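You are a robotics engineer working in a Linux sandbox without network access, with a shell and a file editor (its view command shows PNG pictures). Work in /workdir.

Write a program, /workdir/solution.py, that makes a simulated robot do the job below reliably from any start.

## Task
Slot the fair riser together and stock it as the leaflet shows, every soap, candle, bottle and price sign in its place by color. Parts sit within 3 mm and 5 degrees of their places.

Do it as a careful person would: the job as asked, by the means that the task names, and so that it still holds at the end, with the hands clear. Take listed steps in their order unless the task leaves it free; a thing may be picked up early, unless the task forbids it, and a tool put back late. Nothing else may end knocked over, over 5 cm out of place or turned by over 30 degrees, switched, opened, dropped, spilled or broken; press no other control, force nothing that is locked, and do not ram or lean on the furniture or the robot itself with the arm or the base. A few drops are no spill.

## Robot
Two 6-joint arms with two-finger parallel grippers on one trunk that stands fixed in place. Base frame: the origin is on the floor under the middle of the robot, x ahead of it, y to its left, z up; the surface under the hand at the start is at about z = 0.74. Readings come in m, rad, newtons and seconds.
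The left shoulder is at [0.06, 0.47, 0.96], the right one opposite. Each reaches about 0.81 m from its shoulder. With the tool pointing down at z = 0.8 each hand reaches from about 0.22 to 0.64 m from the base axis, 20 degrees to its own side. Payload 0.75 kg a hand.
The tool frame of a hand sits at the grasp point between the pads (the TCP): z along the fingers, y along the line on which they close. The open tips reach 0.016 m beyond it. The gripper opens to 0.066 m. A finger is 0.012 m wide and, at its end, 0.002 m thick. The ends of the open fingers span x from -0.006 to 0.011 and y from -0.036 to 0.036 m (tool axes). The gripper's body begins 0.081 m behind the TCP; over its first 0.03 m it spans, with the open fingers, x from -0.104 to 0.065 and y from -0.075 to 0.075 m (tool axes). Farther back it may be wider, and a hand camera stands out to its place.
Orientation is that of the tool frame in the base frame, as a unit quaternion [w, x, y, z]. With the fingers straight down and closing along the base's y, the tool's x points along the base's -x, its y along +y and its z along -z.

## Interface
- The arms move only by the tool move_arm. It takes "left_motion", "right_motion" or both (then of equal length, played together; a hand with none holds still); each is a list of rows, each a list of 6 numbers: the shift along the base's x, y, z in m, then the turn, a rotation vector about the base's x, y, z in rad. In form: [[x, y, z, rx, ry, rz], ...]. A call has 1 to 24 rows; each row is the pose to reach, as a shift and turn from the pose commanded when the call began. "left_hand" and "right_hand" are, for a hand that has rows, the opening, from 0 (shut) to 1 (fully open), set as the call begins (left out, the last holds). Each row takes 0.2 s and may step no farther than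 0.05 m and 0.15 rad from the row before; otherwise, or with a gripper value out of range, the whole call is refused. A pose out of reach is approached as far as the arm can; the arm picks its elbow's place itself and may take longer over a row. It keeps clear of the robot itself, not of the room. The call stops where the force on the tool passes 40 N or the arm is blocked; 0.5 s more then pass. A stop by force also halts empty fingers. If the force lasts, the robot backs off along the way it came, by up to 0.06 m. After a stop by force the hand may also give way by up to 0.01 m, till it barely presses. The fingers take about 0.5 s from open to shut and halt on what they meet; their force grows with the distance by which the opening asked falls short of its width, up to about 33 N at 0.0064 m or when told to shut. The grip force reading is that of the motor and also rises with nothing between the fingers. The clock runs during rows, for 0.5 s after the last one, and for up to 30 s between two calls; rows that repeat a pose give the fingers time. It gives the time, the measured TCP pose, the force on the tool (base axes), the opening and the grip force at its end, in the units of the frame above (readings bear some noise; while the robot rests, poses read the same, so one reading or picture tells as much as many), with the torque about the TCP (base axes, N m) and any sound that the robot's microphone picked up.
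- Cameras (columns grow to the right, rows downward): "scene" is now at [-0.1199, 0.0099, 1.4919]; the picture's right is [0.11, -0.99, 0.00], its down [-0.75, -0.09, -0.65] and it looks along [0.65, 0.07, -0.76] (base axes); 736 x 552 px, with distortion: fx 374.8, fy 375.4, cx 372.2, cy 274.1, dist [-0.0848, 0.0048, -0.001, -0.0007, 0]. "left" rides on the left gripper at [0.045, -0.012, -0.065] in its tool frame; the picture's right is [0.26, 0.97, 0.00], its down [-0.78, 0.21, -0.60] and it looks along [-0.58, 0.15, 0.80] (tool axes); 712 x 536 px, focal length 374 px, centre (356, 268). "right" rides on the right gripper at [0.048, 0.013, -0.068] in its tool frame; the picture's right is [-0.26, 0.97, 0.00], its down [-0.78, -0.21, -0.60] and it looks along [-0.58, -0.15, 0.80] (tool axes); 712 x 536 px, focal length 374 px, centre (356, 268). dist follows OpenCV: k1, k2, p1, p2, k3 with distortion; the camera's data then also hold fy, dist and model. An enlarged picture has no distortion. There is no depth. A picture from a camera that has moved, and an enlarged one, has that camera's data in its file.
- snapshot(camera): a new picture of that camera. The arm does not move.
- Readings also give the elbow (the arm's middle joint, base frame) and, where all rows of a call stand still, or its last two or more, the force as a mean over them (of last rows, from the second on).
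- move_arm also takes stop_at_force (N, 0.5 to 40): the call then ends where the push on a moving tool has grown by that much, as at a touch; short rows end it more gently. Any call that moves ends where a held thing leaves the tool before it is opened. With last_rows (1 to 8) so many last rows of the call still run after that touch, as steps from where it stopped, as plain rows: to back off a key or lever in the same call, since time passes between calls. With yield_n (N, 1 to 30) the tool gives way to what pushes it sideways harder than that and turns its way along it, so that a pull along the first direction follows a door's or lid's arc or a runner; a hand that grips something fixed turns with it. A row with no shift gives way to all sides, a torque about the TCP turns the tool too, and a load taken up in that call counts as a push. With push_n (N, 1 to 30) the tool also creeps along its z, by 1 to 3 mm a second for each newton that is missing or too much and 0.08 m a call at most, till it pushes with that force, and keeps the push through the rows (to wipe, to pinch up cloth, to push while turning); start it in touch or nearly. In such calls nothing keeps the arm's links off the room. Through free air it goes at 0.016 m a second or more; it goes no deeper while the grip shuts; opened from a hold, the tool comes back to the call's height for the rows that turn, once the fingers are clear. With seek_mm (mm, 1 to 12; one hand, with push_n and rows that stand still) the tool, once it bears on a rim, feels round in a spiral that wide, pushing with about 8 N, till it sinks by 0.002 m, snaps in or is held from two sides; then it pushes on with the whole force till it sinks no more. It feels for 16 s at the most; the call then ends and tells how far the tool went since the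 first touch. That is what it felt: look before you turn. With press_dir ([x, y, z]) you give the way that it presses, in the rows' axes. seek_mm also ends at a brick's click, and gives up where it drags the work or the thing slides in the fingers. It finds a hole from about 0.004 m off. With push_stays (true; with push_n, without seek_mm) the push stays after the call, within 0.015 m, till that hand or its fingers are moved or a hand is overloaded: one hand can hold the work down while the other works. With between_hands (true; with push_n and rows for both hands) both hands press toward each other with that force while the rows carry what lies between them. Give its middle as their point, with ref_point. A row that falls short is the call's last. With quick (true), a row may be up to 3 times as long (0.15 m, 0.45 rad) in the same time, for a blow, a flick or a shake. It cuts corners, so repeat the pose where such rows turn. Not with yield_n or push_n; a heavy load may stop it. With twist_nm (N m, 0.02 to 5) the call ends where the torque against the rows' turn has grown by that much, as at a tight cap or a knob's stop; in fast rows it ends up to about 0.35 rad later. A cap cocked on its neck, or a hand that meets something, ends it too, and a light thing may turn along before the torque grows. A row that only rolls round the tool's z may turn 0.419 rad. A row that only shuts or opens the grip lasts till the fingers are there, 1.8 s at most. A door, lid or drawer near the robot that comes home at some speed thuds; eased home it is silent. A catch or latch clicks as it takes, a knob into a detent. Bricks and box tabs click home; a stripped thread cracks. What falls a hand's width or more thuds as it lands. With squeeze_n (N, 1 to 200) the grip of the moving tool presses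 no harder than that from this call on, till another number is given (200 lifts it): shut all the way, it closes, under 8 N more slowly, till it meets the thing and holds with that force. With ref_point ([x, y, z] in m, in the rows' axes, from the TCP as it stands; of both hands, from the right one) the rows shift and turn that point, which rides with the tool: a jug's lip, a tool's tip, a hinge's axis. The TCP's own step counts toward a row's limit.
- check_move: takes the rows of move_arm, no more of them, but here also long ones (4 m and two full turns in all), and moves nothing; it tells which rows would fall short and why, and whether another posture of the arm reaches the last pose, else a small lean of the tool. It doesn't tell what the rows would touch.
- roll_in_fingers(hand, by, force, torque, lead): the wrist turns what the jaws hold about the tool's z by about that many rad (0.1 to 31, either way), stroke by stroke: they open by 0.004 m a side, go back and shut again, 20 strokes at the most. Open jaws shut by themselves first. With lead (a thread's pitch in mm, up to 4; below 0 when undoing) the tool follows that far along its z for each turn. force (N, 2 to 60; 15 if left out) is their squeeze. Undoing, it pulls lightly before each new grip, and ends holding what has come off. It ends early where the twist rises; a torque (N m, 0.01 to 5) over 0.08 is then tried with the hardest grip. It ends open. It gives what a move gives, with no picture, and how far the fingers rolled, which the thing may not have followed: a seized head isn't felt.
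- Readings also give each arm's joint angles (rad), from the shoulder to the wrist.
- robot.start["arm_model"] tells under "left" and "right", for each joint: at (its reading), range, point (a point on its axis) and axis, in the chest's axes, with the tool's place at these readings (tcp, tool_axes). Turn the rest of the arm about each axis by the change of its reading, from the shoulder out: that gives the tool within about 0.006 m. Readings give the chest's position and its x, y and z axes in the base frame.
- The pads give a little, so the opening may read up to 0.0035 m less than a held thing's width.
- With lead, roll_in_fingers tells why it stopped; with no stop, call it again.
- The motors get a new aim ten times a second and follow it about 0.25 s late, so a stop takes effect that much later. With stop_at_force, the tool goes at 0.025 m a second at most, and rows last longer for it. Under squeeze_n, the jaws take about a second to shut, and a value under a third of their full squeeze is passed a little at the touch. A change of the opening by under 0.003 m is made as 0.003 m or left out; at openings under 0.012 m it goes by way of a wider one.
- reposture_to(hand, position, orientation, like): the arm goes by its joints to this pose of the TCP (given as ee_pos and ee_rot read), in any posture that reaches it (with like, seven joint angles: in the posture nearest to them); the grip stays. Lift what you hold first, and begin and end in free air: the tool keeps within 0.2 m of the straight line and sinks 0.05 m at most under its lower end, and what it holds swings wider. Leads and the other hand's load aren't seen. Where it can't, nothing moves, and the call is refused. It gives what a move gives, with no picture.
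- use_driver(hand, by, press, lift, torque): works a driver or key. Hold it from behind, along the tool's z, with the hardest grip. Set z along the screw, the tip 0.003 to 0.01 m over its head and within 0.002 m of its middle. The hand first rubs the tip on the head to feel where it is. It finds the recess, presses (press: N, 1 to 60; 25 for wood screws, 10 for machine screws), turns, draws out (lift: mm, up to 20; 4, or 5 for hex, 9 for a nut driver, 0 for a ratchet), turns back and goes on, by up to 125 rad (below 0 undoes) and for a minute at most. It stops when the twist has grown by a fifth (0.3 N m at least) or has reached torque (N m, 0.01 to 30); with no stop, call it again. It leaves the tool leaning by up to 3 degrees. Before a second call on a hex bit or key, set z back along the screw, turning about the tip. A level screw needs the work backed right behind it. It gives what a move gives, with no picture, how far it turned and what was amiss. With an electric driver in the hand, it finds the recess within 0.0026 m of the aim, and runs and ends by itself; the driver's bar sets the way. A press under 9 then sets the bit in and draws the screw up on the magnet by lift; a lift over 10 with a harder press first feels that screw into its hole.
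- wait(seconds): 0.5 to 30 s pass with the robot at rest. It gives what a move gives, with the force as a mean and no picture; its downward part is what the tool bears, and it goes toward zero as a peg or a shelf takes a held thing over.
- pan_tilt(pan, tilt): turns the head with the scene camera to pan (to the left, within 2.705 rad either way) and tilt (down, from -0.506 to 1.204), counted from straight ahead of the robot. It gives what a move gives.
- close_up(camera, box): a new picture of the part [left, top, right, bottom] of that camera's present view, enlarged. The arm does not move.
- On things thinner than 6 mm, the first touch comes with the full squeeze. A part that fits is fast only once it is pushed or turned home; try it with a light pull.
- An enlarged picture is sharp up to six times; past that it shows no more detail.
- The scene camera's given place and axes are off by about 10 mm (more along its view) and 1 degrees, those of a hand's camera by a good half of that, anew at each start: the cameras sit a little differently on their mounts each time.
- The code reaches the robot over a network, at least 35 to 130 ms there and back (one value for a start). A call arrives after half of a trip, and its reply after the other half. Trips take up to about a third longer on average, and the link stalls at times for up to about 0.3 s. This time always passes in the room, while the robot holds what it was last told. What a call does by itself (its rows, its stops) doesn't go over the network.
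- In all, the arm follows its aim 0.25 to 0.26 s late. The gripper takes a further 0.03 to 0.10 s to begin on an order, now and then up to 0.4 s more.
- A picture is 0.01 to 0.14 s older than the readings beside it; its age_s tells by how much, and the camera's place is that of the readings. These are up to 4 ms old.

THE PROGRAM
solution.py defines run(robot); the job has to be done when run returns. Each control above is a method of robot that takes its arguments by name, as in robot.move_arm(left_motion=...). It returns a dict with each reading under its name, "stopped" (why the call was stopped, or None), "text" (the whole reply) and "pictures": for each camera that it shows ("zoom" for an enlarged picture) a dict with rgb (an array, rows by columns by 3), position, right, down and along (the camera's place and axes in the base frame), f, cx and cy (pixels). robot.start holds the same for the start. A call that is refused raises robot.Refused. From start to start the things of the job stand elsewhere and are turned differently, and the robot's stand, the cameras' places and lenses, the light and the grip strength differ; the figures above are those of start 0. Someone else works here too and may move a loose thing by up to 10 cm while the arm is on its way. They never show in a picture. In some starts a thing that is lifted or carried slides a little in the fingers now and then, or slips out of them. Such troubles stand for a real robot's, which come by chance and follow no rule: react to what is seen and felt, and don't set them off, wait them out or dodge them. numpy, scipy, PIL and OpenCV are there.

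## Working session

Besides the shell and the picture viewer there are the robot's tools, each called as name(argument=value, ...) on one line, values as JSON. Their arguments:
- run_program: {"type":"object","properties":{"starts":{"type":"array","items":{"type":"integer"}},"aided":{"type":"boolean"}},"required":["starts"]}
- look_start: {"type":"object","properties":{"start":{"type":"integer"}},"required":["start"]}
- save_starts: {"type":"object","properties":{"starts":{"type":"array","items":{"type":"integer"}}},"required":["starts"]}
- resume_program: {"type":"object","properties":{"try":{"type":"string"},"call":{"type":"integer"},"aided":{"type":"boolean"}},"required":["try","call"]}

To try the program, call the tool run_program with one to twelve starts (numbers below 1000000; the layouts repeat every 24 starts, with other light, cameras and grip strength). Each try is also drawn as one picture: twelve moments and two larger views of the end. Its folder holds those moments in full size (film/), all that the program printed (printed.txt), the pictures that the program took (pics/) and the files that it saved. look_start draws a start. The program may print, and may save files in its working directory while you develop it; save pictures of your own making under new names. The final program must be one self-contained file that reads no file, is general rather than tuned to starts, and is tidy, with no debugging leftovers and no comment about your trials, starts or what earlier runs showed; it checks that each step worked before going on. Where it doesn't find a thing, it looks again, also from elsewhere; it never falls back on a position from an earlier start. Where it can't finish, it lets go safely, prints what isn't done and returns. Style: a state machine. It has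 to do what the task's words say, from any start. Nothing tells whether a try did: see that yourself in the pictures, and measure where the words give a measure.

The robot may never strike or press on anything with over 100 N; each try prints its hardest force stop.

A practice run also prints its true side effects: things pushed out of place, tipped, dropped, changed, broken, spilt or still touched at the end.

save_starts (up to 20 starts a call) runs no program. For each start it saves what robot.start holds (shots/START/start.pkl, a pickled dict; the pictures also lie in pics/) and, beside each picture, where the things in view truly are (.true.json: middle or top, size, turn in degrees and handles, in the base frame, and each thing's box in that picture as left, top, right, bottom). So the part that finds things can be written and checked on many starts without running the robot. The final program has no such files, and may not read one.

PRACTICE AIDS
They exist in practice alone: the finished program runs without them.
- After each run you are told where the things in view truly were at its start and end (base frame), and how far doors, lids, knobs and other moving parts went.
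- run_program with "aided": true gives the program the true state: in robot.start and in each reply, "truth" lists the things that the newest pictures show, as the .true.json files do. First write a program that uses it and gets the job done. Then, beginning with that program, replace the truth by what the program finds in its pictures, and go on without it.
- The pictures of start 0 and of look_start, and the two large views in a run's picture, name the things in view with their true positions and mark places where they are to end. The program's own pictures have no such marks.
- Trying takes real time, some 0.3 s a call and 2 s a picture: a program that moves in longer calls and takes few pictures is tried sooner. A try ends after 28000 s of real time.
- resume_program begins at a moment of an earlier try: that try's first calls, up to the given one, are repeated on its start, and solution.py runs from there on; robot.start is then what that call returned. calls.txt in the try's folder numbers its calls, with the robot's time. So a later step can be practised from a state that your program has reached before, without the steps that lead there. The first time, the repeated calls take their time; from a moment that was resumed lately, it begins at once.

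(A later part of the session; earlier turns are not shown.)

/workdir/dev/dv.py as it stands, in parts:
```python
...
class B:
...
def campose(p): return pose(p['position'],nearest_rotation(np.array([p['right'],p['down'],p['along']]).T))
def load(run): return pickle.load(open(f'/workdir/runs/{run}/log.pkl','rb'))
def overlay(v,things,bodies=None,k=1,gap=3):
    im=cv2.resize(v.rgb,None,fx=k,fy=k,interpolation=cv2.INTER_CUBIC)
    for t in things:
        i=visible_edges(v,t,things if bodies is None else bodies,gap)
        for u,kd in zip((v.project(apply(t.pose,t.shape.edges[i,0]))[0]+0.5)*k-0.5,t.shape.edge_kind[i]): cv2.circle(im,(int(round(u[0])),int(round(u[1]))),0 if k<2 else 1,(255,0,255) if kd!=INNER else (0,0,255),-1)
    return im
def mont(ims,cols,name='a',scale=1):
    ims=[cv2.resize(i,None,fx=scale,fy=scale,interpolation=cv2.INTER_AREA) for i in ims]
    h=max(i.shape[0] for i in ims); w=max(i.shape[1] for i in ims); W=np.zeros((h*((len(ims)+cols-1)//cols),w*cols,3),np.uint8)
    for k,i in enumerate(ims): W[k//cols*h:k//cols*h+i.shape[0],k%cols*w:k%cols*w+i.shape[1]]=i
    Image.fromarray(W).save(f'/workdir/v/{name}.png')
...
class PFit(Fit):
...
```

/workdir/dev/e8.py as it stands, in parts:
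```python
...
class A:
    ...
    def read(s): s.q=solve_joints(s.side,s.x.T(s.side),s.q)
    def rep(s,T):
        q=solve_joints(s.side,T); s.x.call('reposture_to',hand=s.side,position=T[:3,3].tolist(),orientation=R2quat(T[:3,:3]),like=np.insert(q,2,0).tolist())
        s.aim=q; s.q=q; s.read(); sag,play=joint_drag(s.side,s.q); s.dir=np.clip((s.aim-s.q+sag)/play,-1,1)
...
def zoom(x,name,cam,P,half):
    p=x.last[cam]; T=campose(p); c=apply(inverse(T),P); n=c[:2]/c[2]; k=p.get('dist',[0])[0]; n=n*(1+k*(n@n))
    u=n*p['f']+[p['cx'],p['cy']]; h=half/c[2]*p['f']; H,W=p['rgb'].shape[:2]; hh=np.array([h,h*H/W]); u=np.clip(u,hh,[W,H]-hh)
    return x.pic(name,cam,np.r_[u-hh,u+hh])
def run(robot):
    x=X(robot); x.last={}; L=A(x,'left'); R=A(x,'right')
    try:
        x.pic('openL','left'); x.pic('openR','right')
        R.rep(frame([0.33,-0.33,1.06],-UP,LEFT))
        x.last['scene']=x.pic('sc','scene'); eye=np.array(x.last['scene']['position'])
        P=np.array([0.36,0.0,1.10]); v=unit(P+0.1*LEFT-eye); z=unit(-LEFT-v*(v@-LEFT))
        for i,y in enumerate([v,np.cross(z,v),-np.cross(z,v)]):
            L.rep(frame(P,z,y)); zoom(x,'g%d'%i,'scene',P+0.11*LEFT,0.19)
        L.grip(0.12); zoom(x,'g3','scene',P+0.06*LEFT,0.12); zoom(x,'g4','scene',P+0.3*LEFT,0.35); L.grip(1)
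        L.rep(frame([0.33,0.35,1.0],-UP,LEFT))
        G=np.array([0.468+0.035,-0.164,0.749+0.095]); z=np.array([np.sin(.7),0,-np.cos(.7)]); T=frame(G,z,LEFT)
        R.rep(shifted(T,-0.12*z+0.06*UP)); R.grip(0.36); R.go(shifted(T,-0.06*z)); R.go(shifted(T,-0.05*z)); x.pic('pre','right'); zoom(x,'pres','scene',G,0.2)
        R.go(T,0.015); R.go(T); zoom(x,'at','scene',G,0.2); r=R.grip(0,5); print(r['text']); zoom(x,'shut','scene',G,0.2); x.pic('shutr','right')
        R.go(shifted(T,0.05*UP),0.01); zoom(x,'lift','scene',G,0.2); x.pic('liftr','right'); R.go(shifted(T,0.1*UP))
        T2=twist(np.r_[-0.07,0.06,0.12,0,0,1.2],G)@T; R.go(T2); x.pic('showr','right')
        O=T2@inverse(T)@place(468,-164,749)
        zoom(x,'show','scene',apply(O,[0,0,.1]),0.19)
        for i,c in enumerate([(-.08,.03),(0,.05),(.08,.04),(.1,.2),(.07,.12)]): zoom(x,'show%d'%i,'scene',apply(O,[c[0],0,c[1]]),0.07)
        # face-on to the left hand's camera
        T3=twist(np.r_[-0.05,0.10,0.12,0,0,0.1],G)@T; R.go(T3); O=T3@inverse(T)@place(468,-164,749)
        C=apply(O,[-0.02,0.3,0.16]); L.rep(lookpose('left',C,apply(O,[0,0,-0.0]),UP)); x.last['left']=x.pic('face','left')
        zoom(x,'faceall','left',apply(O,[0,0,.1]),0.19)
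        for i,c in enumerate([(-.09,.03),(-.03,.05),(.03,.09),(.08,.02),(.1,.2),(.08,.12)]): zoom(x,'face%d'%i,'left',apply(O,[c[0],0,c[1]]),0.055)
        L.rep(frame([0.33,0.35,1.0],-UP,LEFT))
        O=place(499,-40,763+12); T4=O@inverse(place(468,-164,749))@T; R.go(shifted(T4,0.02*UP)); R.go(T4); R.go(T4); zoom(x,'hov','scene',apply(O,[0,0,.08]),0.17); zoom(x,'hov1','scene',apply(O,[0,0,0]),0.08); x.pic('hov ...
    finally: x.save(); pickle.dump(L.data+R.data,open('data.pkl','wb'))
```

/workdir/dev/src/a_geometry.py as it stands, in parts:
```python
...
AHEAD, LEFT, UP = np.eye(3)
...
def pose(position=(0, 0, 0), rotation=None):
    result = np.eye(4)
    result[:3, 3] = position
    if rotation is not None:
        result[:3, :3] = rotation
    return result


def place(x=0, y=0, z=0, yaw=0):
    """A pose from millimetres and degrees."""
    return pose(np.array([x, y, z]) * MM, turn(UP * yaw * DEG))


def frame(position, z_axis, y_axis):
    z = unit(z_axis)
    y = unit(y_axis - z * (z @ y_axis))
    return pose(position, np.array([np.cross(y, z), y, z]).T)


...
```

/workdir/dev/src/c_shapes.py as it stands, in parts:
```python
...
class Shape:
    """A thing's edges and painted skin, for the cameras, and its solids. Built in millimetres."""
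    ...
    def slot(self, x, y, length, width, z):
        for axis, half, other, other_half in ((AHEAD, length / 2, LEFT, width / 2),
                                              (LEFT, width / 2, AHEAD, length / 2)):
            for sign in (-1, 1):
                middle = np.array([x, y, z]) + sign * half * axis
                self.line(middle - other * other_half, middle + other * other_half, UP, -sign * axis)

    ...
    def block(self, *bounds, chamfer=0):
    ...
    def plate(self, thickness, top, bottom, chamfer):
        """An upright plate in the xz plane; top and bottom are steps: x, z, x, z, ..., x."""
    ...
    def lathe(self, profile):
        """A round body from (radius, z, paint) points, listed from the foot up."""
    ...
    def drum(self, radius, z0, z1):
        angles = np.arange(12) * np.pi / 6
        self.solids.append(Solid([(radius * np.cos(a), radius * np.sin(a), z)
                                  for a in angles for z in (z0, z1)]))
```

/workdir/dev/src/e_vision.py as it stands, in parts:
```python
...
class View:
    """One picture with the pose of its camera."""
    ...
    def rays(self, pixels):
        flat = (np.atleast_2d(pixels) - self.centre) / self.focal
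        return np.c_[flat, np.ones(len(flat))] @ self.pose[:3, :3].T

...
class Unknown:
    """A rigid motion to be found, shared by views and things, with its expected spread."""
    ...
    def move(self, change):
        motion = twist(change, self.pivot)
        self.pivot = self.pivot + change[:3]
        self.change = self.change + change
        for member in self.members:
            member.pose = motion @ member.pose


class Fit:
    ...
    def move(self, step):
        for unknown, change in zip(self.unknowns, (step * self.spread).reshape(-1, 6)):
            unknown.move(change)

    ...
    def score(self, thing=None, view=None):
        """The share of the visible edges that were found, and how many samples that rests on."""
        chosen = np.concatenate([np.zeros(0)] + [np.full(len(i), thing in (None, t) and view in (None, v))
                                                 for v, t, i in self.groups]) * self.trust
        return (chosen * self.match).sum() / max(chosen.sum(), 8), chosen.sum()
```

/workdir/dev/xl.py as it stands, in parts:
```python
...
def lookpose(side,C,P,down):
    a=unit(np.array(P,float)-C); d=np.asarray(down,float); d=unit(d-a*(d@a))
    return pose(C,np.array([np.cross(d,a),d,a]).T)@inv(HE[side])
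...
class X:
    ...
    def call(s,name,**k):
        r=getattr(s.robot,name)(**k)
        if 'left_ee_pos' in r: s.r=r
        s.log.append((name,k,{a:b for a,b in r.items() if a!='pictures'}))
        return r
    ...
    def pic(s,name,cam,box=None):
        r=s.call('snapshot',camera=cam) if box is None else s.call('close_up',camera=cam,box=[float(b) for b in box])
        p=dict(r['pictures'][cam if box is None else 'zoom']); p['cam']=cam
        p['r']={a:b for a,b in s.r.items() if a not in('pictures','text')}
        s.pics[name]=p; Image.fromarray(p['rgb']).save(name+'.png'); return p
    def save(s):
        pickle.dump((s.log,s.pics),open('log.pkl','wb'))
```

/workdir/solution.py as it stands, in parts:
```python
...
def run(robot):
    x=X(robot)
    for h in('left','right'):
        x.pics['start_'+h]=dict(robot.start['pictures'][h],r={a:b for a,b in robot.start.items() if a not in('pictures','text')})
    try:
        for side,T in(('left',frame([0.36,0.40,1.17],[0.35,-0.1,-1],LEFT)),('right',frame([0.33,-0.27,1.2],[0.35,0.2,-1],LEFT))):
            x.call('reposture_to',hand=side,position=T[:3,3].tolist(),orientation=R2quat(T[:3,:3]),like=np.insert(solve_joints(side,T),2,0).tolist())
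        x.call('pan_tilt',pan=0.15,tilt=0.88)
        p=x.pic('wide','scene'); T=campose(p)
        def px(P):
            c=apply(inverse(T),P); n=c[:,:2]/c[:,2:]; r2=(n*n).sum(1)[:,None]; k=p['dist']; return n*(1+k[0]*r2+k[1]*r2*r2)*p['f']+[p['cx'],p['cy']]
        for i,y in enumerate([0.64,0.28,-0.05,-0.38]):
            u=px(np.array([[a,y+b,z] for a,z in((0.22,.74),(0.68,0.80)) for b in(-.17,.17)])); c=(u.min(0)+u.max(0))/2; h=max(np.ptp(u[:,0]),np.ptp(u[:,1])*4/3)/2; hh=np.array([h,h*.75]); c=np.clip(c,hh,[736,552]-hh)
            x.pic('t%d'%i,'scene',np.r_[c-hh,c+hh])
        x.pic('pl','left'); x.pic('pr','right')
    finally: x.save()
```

View /workdir/v/a.png

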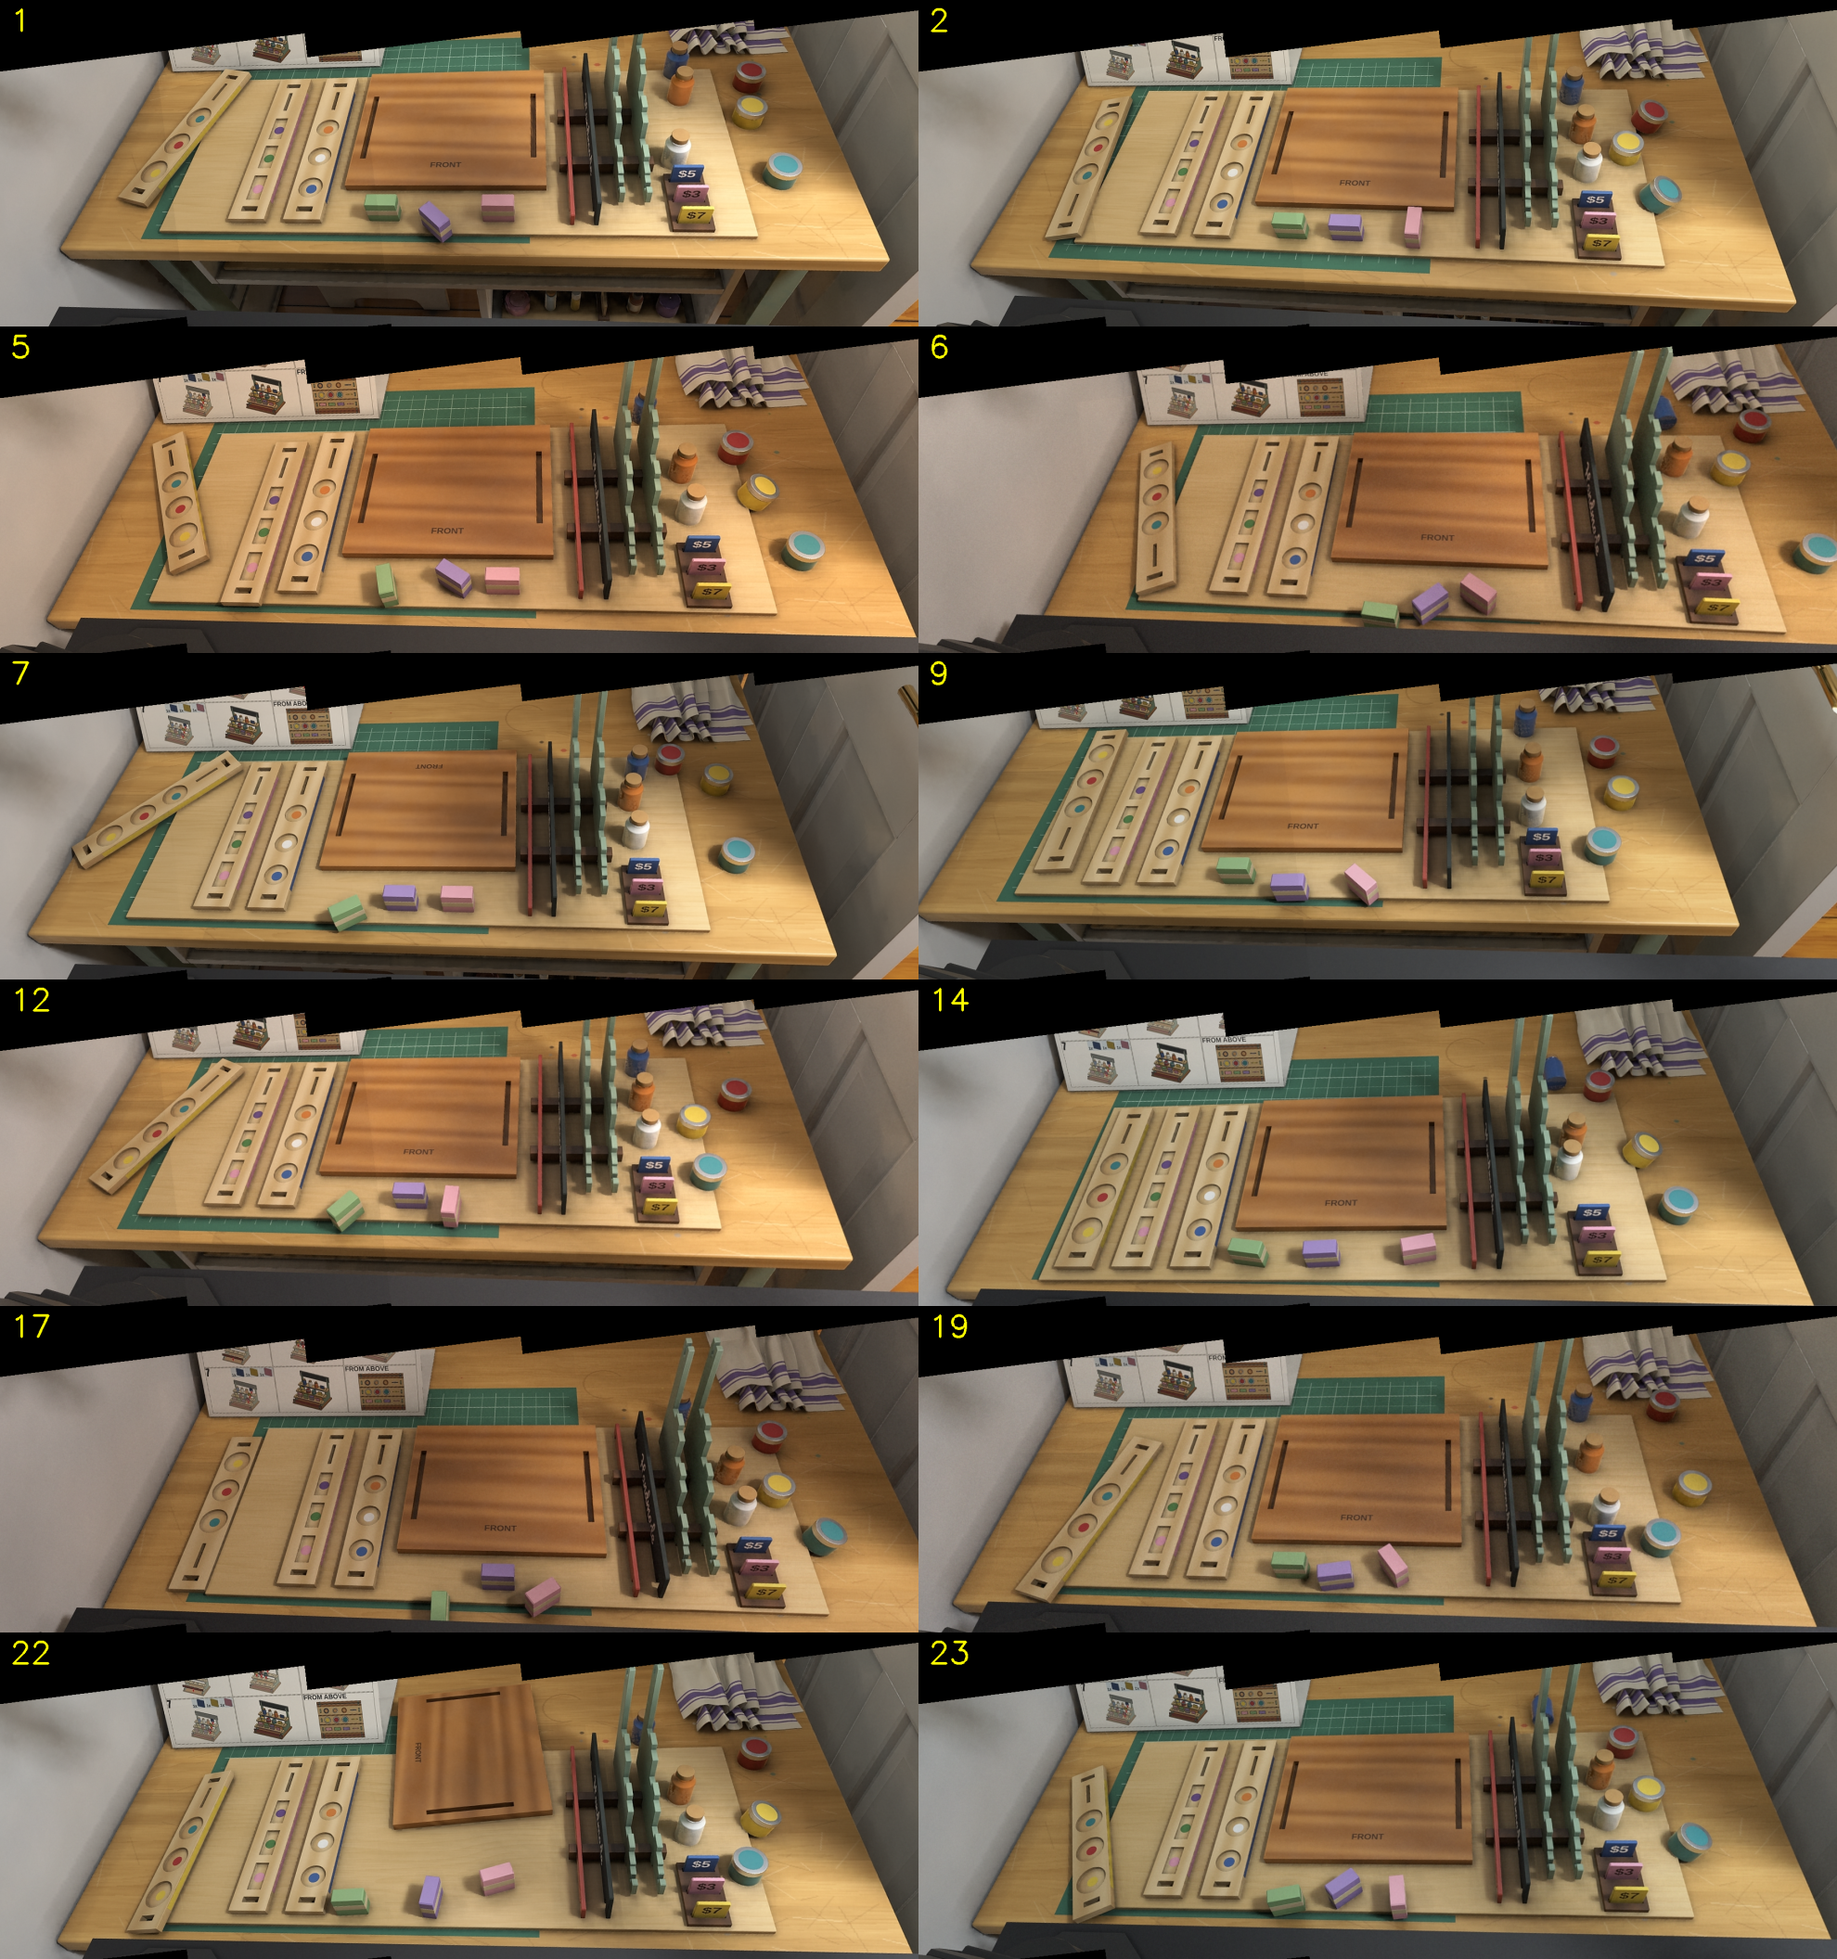

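```bash
cd /workdir/dev; cat > e10.py <<'EOF'
exec(open('/workdir/dev/e8.py').read().split('def run(robot)')[0])
def run(robot):
    x=X(robot); x.last={}; L=A(x,'left'); R=A(x,'right')
    def look(a,name,C,P,zs,down=-UP):
        T=lookpose(a.side,np.array(C),np.array(P),down)
        try: a.rep(T)
        except robot.Refused as e: print(name,e); return
        x.call('wait',seconds=0.5); x.last[a.side]=x.pic(name,a.side)
        for i,(Q,h) in enumerate(zs): zoom(x,name+str(i),a.side,np.array(Q),h)
    try:
        x.pic('openL','left'); x.pic('openR','right')
        goods=[((0.46,-0.29,0.775),0.09),((0.35,-0.26,0.77),0.08),((0.402,-0.386,0.757),0.05)]
        look(R,'ga',(0.42,-0.52,0.98),(0.44,-0.25,0.70),goods,LEFT)
        look(R,'gb',(0.28,-0.40,1.02),(0.40,-0.30,0.72),goods,AHEAD)
        look(L,'sa',(0.40,0.55,0.98),(0.44,0.36,0.70),[((0.40,0.35,0.76),0.09),((0.53,0.35,0.76),0.09),((0.40,0.5,0.76),0.07)],-LEFT)
        look(L,'sb',(0.27,0.42,1.0),(0.40,0.40,0.72),[((0.40,0.35,0.76),0.09),((0.53,0.35,0.76),0.09),((0.40,0.5,0.76),0.07)],AHEAD)
        look(L,'ra',(0.40,0.20,1.0),(0.44,-0.02,0.70),[((0.37,-0.11,0.77),0.09),((0.56,-0.11,0.77),0.09),((0.31,0.08,0.77),0.09)],-LEFT)
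        L.rep(frame([0.36,0.40,1.17],[0.35,-0.1,-1],LEFT))
        # lift the header and show it
        G=np.array([0.465,-0.128,0.749+0.045]); z=np.array([np.sin(.5),0,-np.cos(.5)])
        R.rep(frame([0.33,-0.27,1.2],[0.35,0.2,-1],LEFT))
        for i,(pan,tilt) in enumerate([(0.15,0.88),(-0.7,0.7),(0.8,0.7),(0.1,1.2)]):
            x.call('pan_tilt',pan=pan,tilt=tilt); x.last['scene']=x.pic('room%d'%i,'scene')
            if i==0:
                for j,(Q,h) in enumerate([((0.7,0.45,0.85),0.3),((0.72,-0.3,0.8),0.3),((0.5,0.1,0.75),0.6)]): zoom(x,'far%d'%j,'scene',np.array(Q),h)
            if i==1: zoom(x,'door','scene',np.array([0.35,-0.6,1.0]),0.3)
        R.rep(frame([0.30,-0.30,1.12],[0.2,0.1,-1],LEFT))
        for i,y in enumerate([(0,1,0),(1,0,0),(-1,0,0)]):
            R.rep(frame([0.30,-0.25,1.12],[0.0,0.0,-1],np.array(y,float))); x.pic('rs%d'%i,'right')
    finally: x.save()
EOF
cp e10.py ../solution.py
```

```text
(no output)
```

run_program(starts=[0])

```text
start 0: the program ran to its end; ended at 47 s after 53 calls; force stops 0; side effects: none; picture: runs/013_start0/film.png
truly, at the start (base frame, m): riser base middle [0.5, 0.096, 0.756], turned -90.0 degrees; stepped side middle [0.468, -0.164, 0.861], turned 0.0 degrees; stepped side middle [0.468, -0.201, 0.861], turned 0.0 degrees; front rail middle [0.465, -0.094, 0.762], turned 0.0 degrees; header sign middle [0.465, -0.128, 0.777], turned 0.0 degrees; soap shelf middle [0.465, 0.394, 0.755], turned 0.0 degrees; pink guest soap middle [0.296, 0.039, 0.77], turned 25.0 degrees; green guest soap middle [0.325, 0.181, 0.77], turned -90.0 degrees; purple guest soap middle [0.311, 0.114, 0.77], turned 144.0 degrees; pink price sign middle [0.349, -0.259, 0.771], turned -90.0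 degrees; candle shelf middle [0.431, 0.501, 0.755], turned -9.0 degrees; yellow travel candle middle [0.487, -0.317, 0.766], turned -90.0 degrees; red travel candle middle [0.534, -0.403, 0.757], turned 14.0 degrees; teal travel candle middle [0.402, -0.386, 0.757], turned 162.0 degrees; yellow price sign middle [0.313, -0.259, 0.771], turned -90.0 degrees; bottle shelf middle [0.465, 0.306, 0.755], turned 0.0 degrees
truly, at the end (base frame, m): riser base middle [0.5, 0.096, 0.756], turned -90.0 degrees; stepped side middle [0.468, -0.164, 0.861], turned 0.0 degrees; stepped side middle [0.468, -0.201, 0.861], turned 0.0 degrees; front rail middle [0.465, -0.094, 0.762], turned 0.0 degrees; header sign middle [0.465, -0.128, 0.777], turned 0.0 degrees; soap shelf middle [0.465, 0.394, 0.755], turned 0.0 degrees; pink guest soap middle [0.296, 0.039, 0.77], turned 25.0 degrees; green guest soap middle [0.325, 0.181, 0.77], turned -90.0 degrees; purple guest soap middle [0.311, 0.114, 0.77], turned 144.0 degrees; pink price sign middle [0.349, -0.259, 0.771], turned -90.0 degrees; candle shelf middle [0.431, 0.501, 0.755], turned -9.0 degrees; yellow travel candle middle [0.487, -0.317, 0.766], turned -90.0 degrees; red travel candle middle [0.534, -0.403, 0.757], turned 14.0 degrees; teal travel candle middle [0.402, -0.386, 0.757], turned 162.0 degrees; yellow price sign middle [0.313, -0.259, 0.771], turned -90.0 degrees; bottle shelf middle [0.465, 0.306, 0.755], turned 0.0 degrees
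```

```bash
cd /workdir; python -c "
exec(open('dev/dv.py').read())
_,p=load('013_start0'); print(list(p))
mont([p[k]['rgb'] for k in ['ga0','ga1','ga2','gb0','gb1','gb2','sa0','sb1','sa2','ra0','ra1','ra2'] if k in p],3,scale=.85)
mont([p[k]['rgb'] for k in ['room0','room1','room2','room3','far0','far1','door','rs0','rs1']],3,'b',scale=.8)
"
```

```text
['openL', 'openR', 'ga', 'ga0', 'ga1', 'ga2', 'gb', 'gb0', 'gb1', 'gb2', 'sa', 'sa0', 'sa1', 'sa2', 'sb', 'sb0', 'sb1', 'sb2', 'ra', 'ra0', 'ra1', 'ra2', 'room0', 'far0', 'far1', 'far2', 'room1', 'door', 'room2', 'room3', 'rs0', 'rs1', 'rs2']
```

View /workdir/v/a.png

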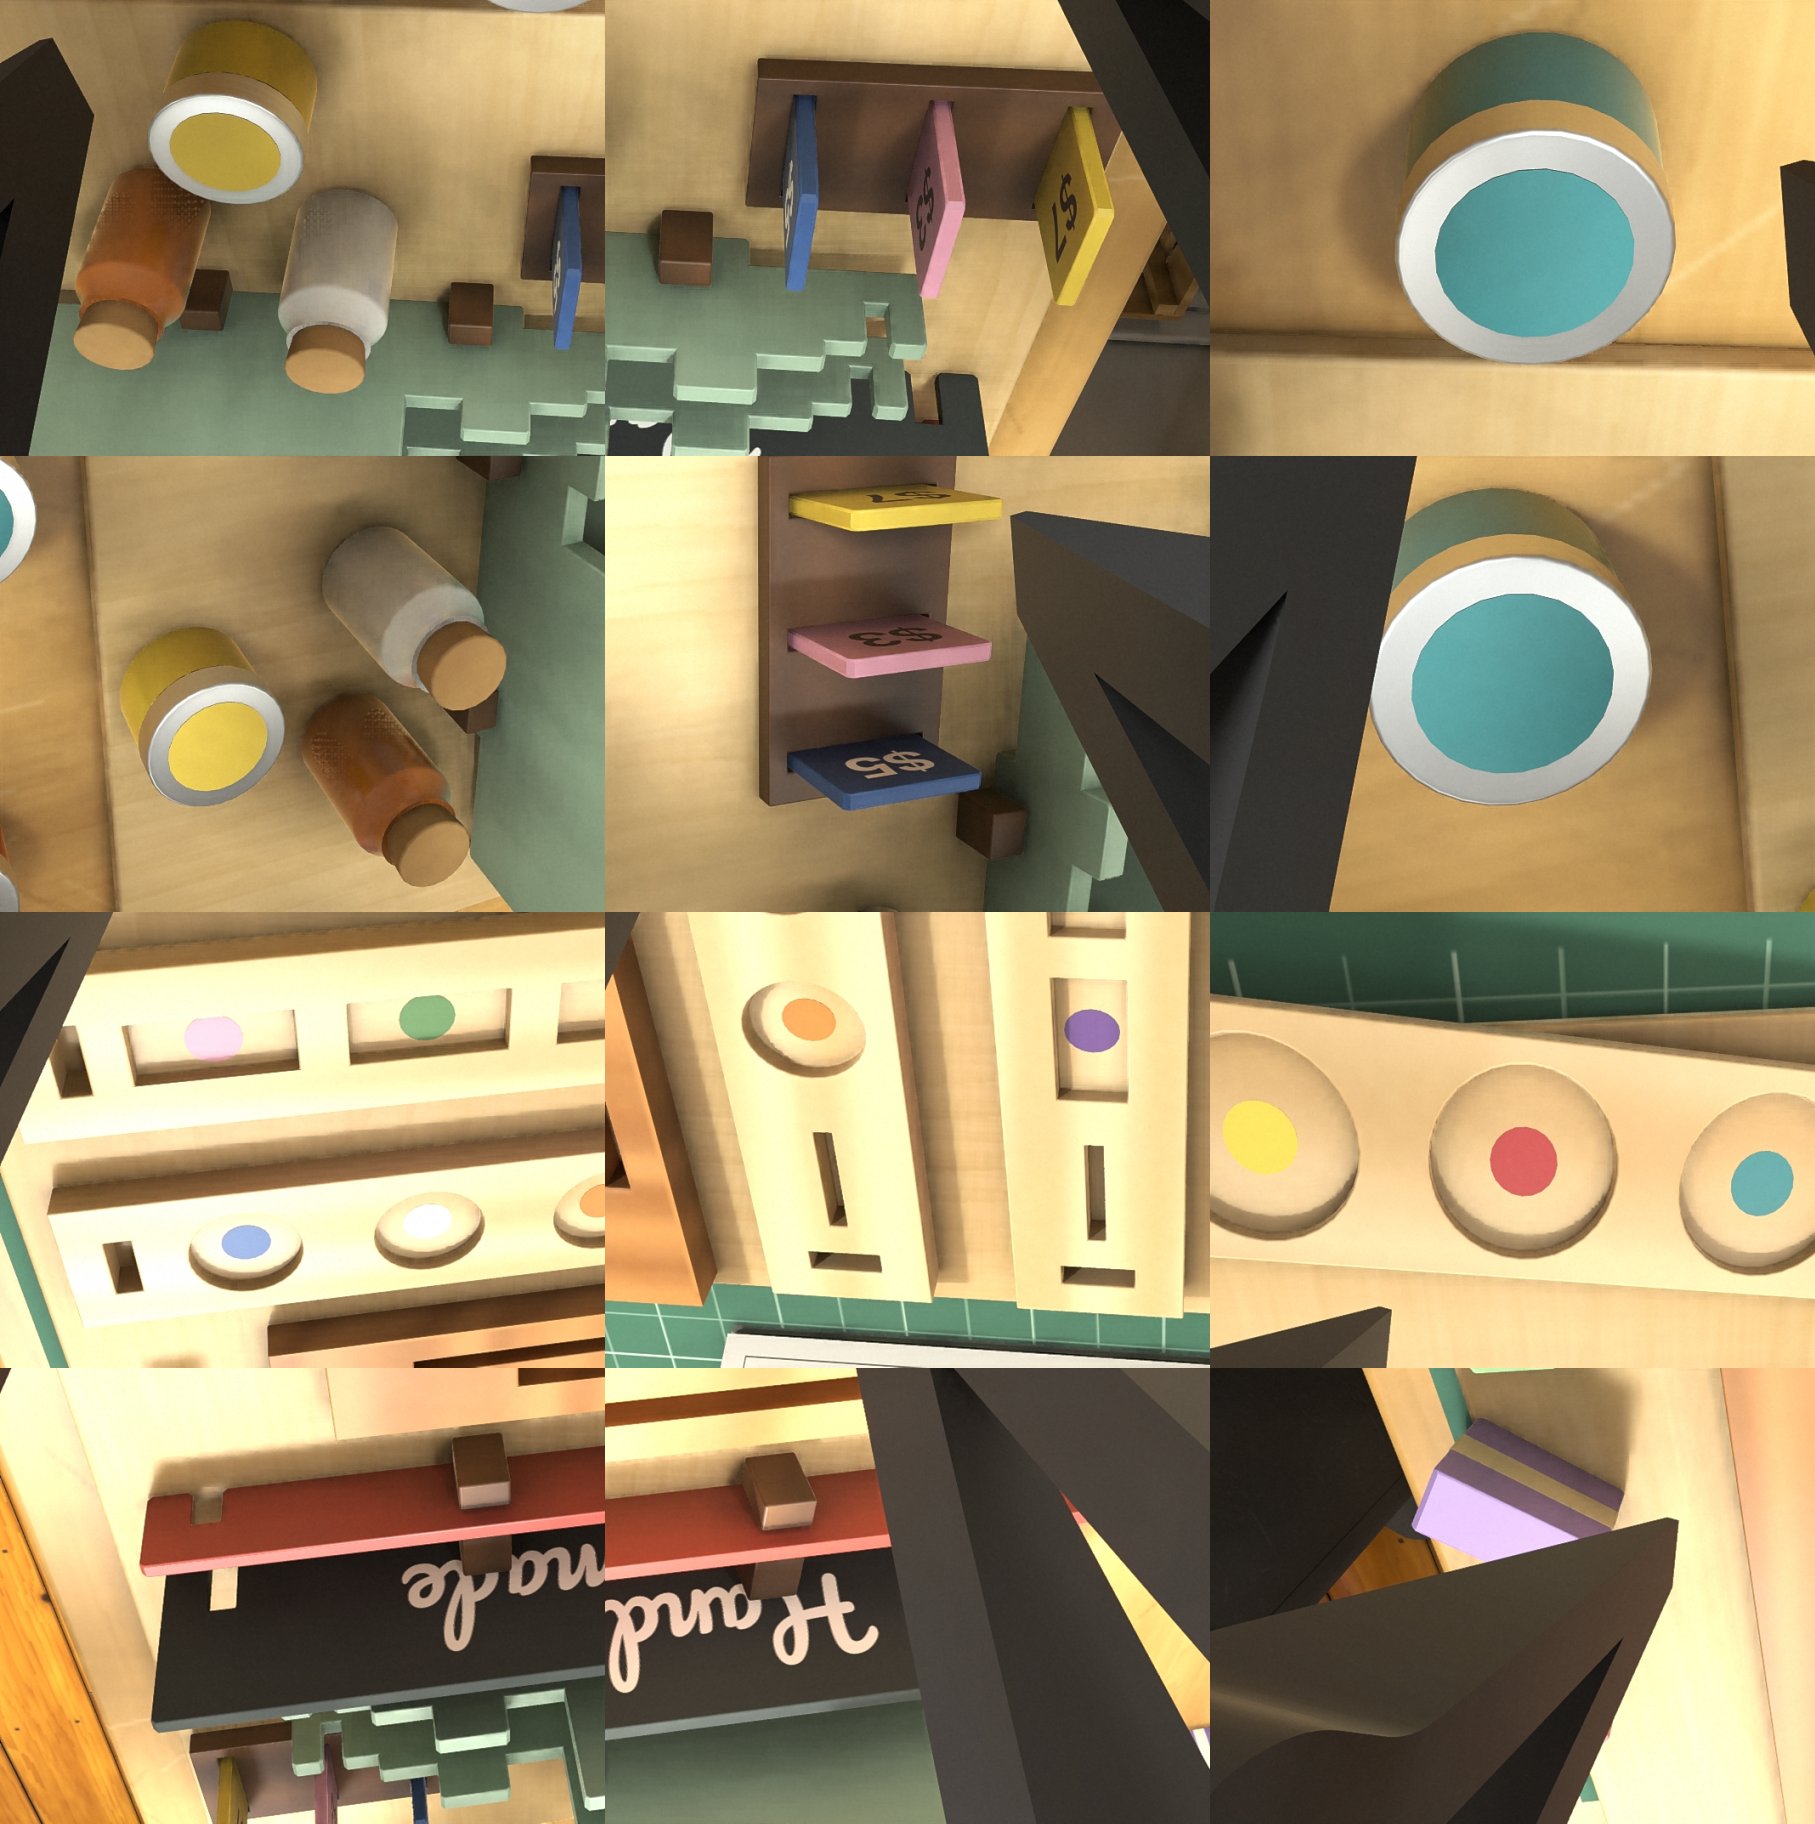

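View /workdir/v/b.png

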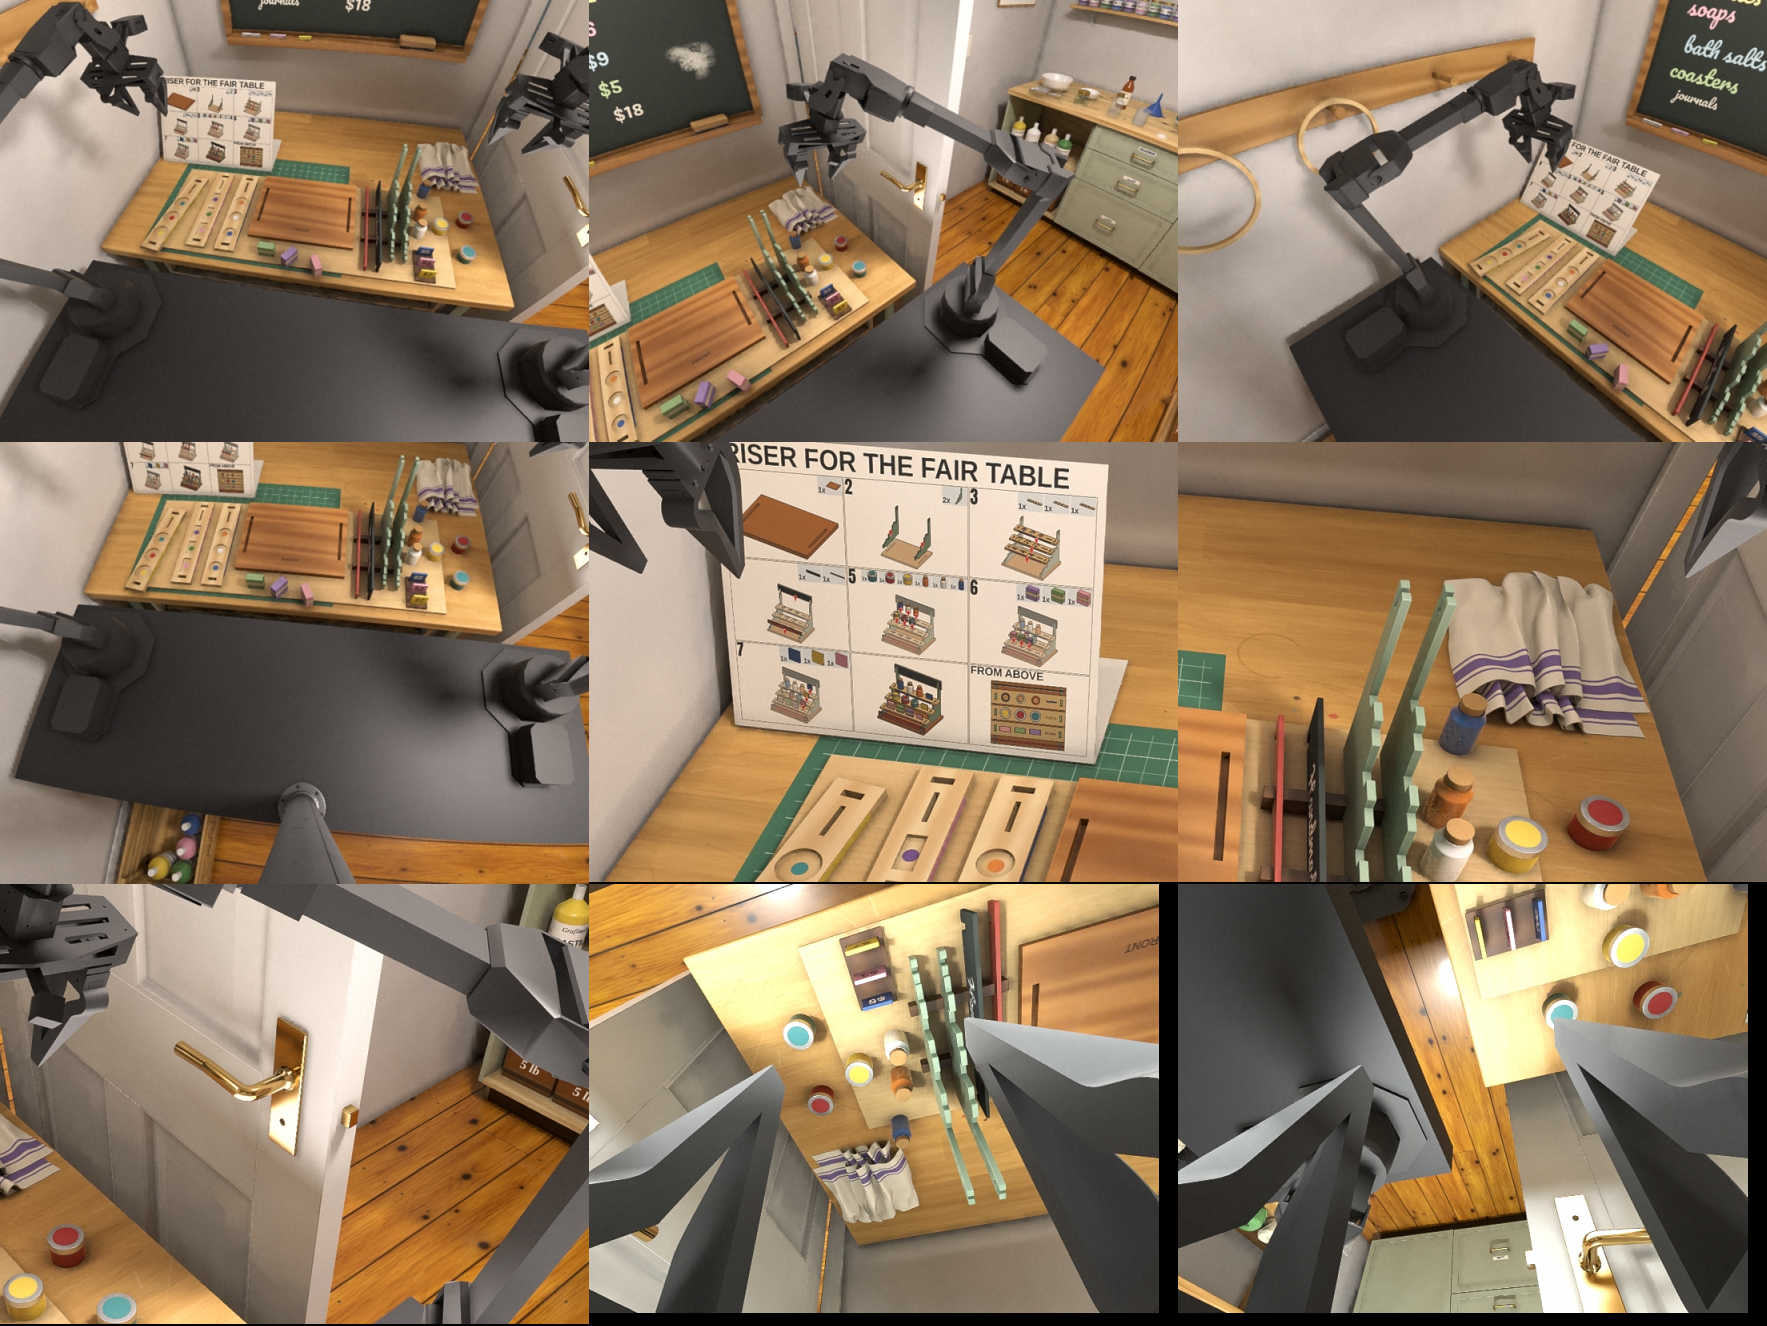

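```bash
cd /workdir/dev; cat > g8.py <<'EOF'
from dv import *
_,pics=load('013_start0')
def bottle(p):
    s=Shape(); s.lathe([(p['r']-1.5,0,'a'),(p['r'],1.5,'a'),(p['r'],p['z1'],'a'),(p['r2'],p['z2'],'a'),(p['rn'],p['z3'],'a'),(p['rn'],p['z4'],'a'),(p['c0'],p['z4']+.01,'c'),(p['c1'],p['h'],'c'),(0,p['h'],'c')]); s.drum(p['r'],0,p['z1']); s.drum(11,0,p['h']); return s
def candle(p):
    s=Shape(); s.lathe([(p['r']-.8,0,'a'),(p['r'],.8,'a'),(p['r'],p['z1'],'b'),(p['r'],p['z2'],'c'),(p['r']-.7,34,'c'),(p['rl'],34.01,'d'),(0,34.01,'d')]); s.drum(22,0,34); return s
def holder(p):
    s=Shape(); s.block(p['x0'],p['x1'],-p['w'],p['w'],0,p['h'])
    for x in(-36,0,36): s.slot(x,0,p['a'],p['b'],p['h'])
    return s
sign=Shape(); sign.plate(5,[-21,40,21],[-21,0,21],0.7)
side=Shape(); top=[-125,36,-114.6,23,-107.4,36]
for i in range(3): z=42+36*i; x=-63+64*i; top+=[x-32,z,x-12,z+12,x+12,z]
top+=[97.3,225,107.4,202,114.6,225,125]; side.plate(8,top,[-125,11,-72.5,0,67.5,11,125],0.6)
PB=dict(r=18.2,z1=42,r2=16,z2=46,rn=12.5,z3=49,z4=52,c0=11.5,c1=12.5,h=62); PC=dict(r=22.3,z1=22,z2=33,rl=16); PH=dict(x0=-52,x1=52,w=29,h=10,a=6.2,b=44)
Y=B('y',candle(PC),place(487,-317,749)); T=B('t',Y.shape,place(402,-386,740))
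S=[B('s',sign,place(x,-259,751,-90)) for x in(313,349,385)]; D=[B('d',side,place(468,y,749)) for y in(-164,-201)]
H=B('h',holder(PH),place(349,-259,749))
known=[Y,T]+S+D
VV=[];UU=[]
for n in('ga','gb'):
    V=[View(pics[k],campose(pics[k])) for k in (n,n+'0',n+'1',n+'2')]; P0=[v.pose.copy() for v in V]; best=None; rng=np.random.default_rng(0)
    for k in range(10):
        for v,p in zip(V,P0): v.pose=p.copy()
        u=Unknown(V,V[0].pose[:3,3],10,2.5); u.move(rng.standard_normal(6)*u.spread*.7*(k>0)); sc=Fit(V[:1],known,known,[u],(40,20,10)).score()[0]; print(round(sc,2),end=' ')
        if best is None or sc>best[0]: best=(sc,[v.pose.copy() for v in V])
    for v,p in zip(V,best[1]): v.pose=p
    u=Unknown(V,V[0].pose[:3,3],3,.7); f=Fit(V,known,known,[u],(15,)); print(f.score()); VV+=V; UU.append(u)
def hit(v,uv,z): d=v.rays(uv)[0]; return v.pose[:3,3]+d*(z-v.pose[2,3])/d[2]
print(hit(VV[1],np.array([326,362])/.85,.811),hit(VV[5],np.array([461,664-456])/.85,.811),hit(VV[1],np.array([114,340])/.85,.811),hit(VV[5],np.array([430,849-456])/.85,.811))
W=B('w',bottle(PB),pose(hit(VV[1],np.array([326,362])/.85,.811)-.062*UP)); O=B('o',W.shape,pose(hit(VV[1],np.array([114,340])/.85,.811)-.062*UP))
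allb=known+[W,O,H]; Z=[v for i,v in enumerate(VV) if i%4]
mk=lambda:[Unknown(u.members,u.pivot,2,.5) for u in UU]+[Unknown([t],t.pose[:3,3],np.array([s,s,0]),0) for t,s in((W,3),(O,3),(Y,.4),(T,.4))]
f=Fit(Z,allb,allb,mk(),(20,10)); print(f.score())
for k in range(2):
    f=PFit(Z,allb,allb,mk(),candle,PC,dict(r=.5,z1=2,z2=1,rl=1),[Y,T]); PC=f.p
    f=PFit(Z,allb,allb,mk(),bottle,PB,{k:2 for k in PB},[W,O]); PB=f.p
    f=PFit(Z,allb,allb,mk(),holder,PH,{k:3 for k in PH},[H]); PH=f.p
print(W.pose[:3,3],O.pose[:3,3])
mont([overlay(v,allb,gap=4) for v in Z],3,scale=.9)
pickle.dump([(v.pose) for v in VV],open('/tmp/g8.pkl','wb'))
EOF
time python g8.py
```

```text
0.63 0.63 0.22 0.63 0.63 0.63 0.63 0.63 0.63 0.63 (np.float64(0.55919139515143), np.float64(2211.6))
0.63 0.63 0.63 0.63 0.63 0.63 0.63 0.63 0.63 0.63 (np.float64(0.47762709201104714), np.float64(2059.8))
[ 0.4588 -0.2554  0.811 ] [ 0.4556 -0.2526  0.811 ] [ 0.5245 -0.2608  0.811 ] [ 0.5225 -0.2585  0.811 ]
(np.float64(0.45108730018764254), np.float64(4304.6))
score 0.52 r=21.98(0.02) z1=23.47(0.10) z2=33.66(0.07) rl=16.04(0.02)
score 0.58 r=18.12(0.05) z1=41.03(0.35) r2=15.71(0.97) z2=45.68(1.72) rn=11.82(0.08) z3=52.01(0.14) z4=52.02(0.12) c0=11.85(0.08) c1=12.57(0.05) h=61.43(0.09)
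score 0.59 x0=-52.05(0.46) x1=51.25(0.10) w=28.75(0.08) h=9.45(0.09) a=6.21(3.00) b=44.01(3.00)
score 0.59 r=21.89(0.02) z1=23.38(0.10) z2=33.79(0.07) rl=16.00(0.02)
score 0.59 r=18.09(0.04) z1=41.04(0.36) r2=15.55(0.87) z2=45.83(1.73) rn=11.93(0.08) z3=53.53(0.20) z4=52.11(0.12) c0=11.89(0.08) c1=12.54(0.05) h=61.40(0.09)
score 0.64 x0=-52.97(0.27) x1=51.01(0.09) w=27.67(0.05) h=8.02(0.07) a=6.21(3.00) b=44.01(3.00)
[ 0.46   -0.2489  0.749 ] [ 0.526  -0.2559  0.749 ]
real	0m9.976s
user	0m16.542s
sys	0m0.271s
```

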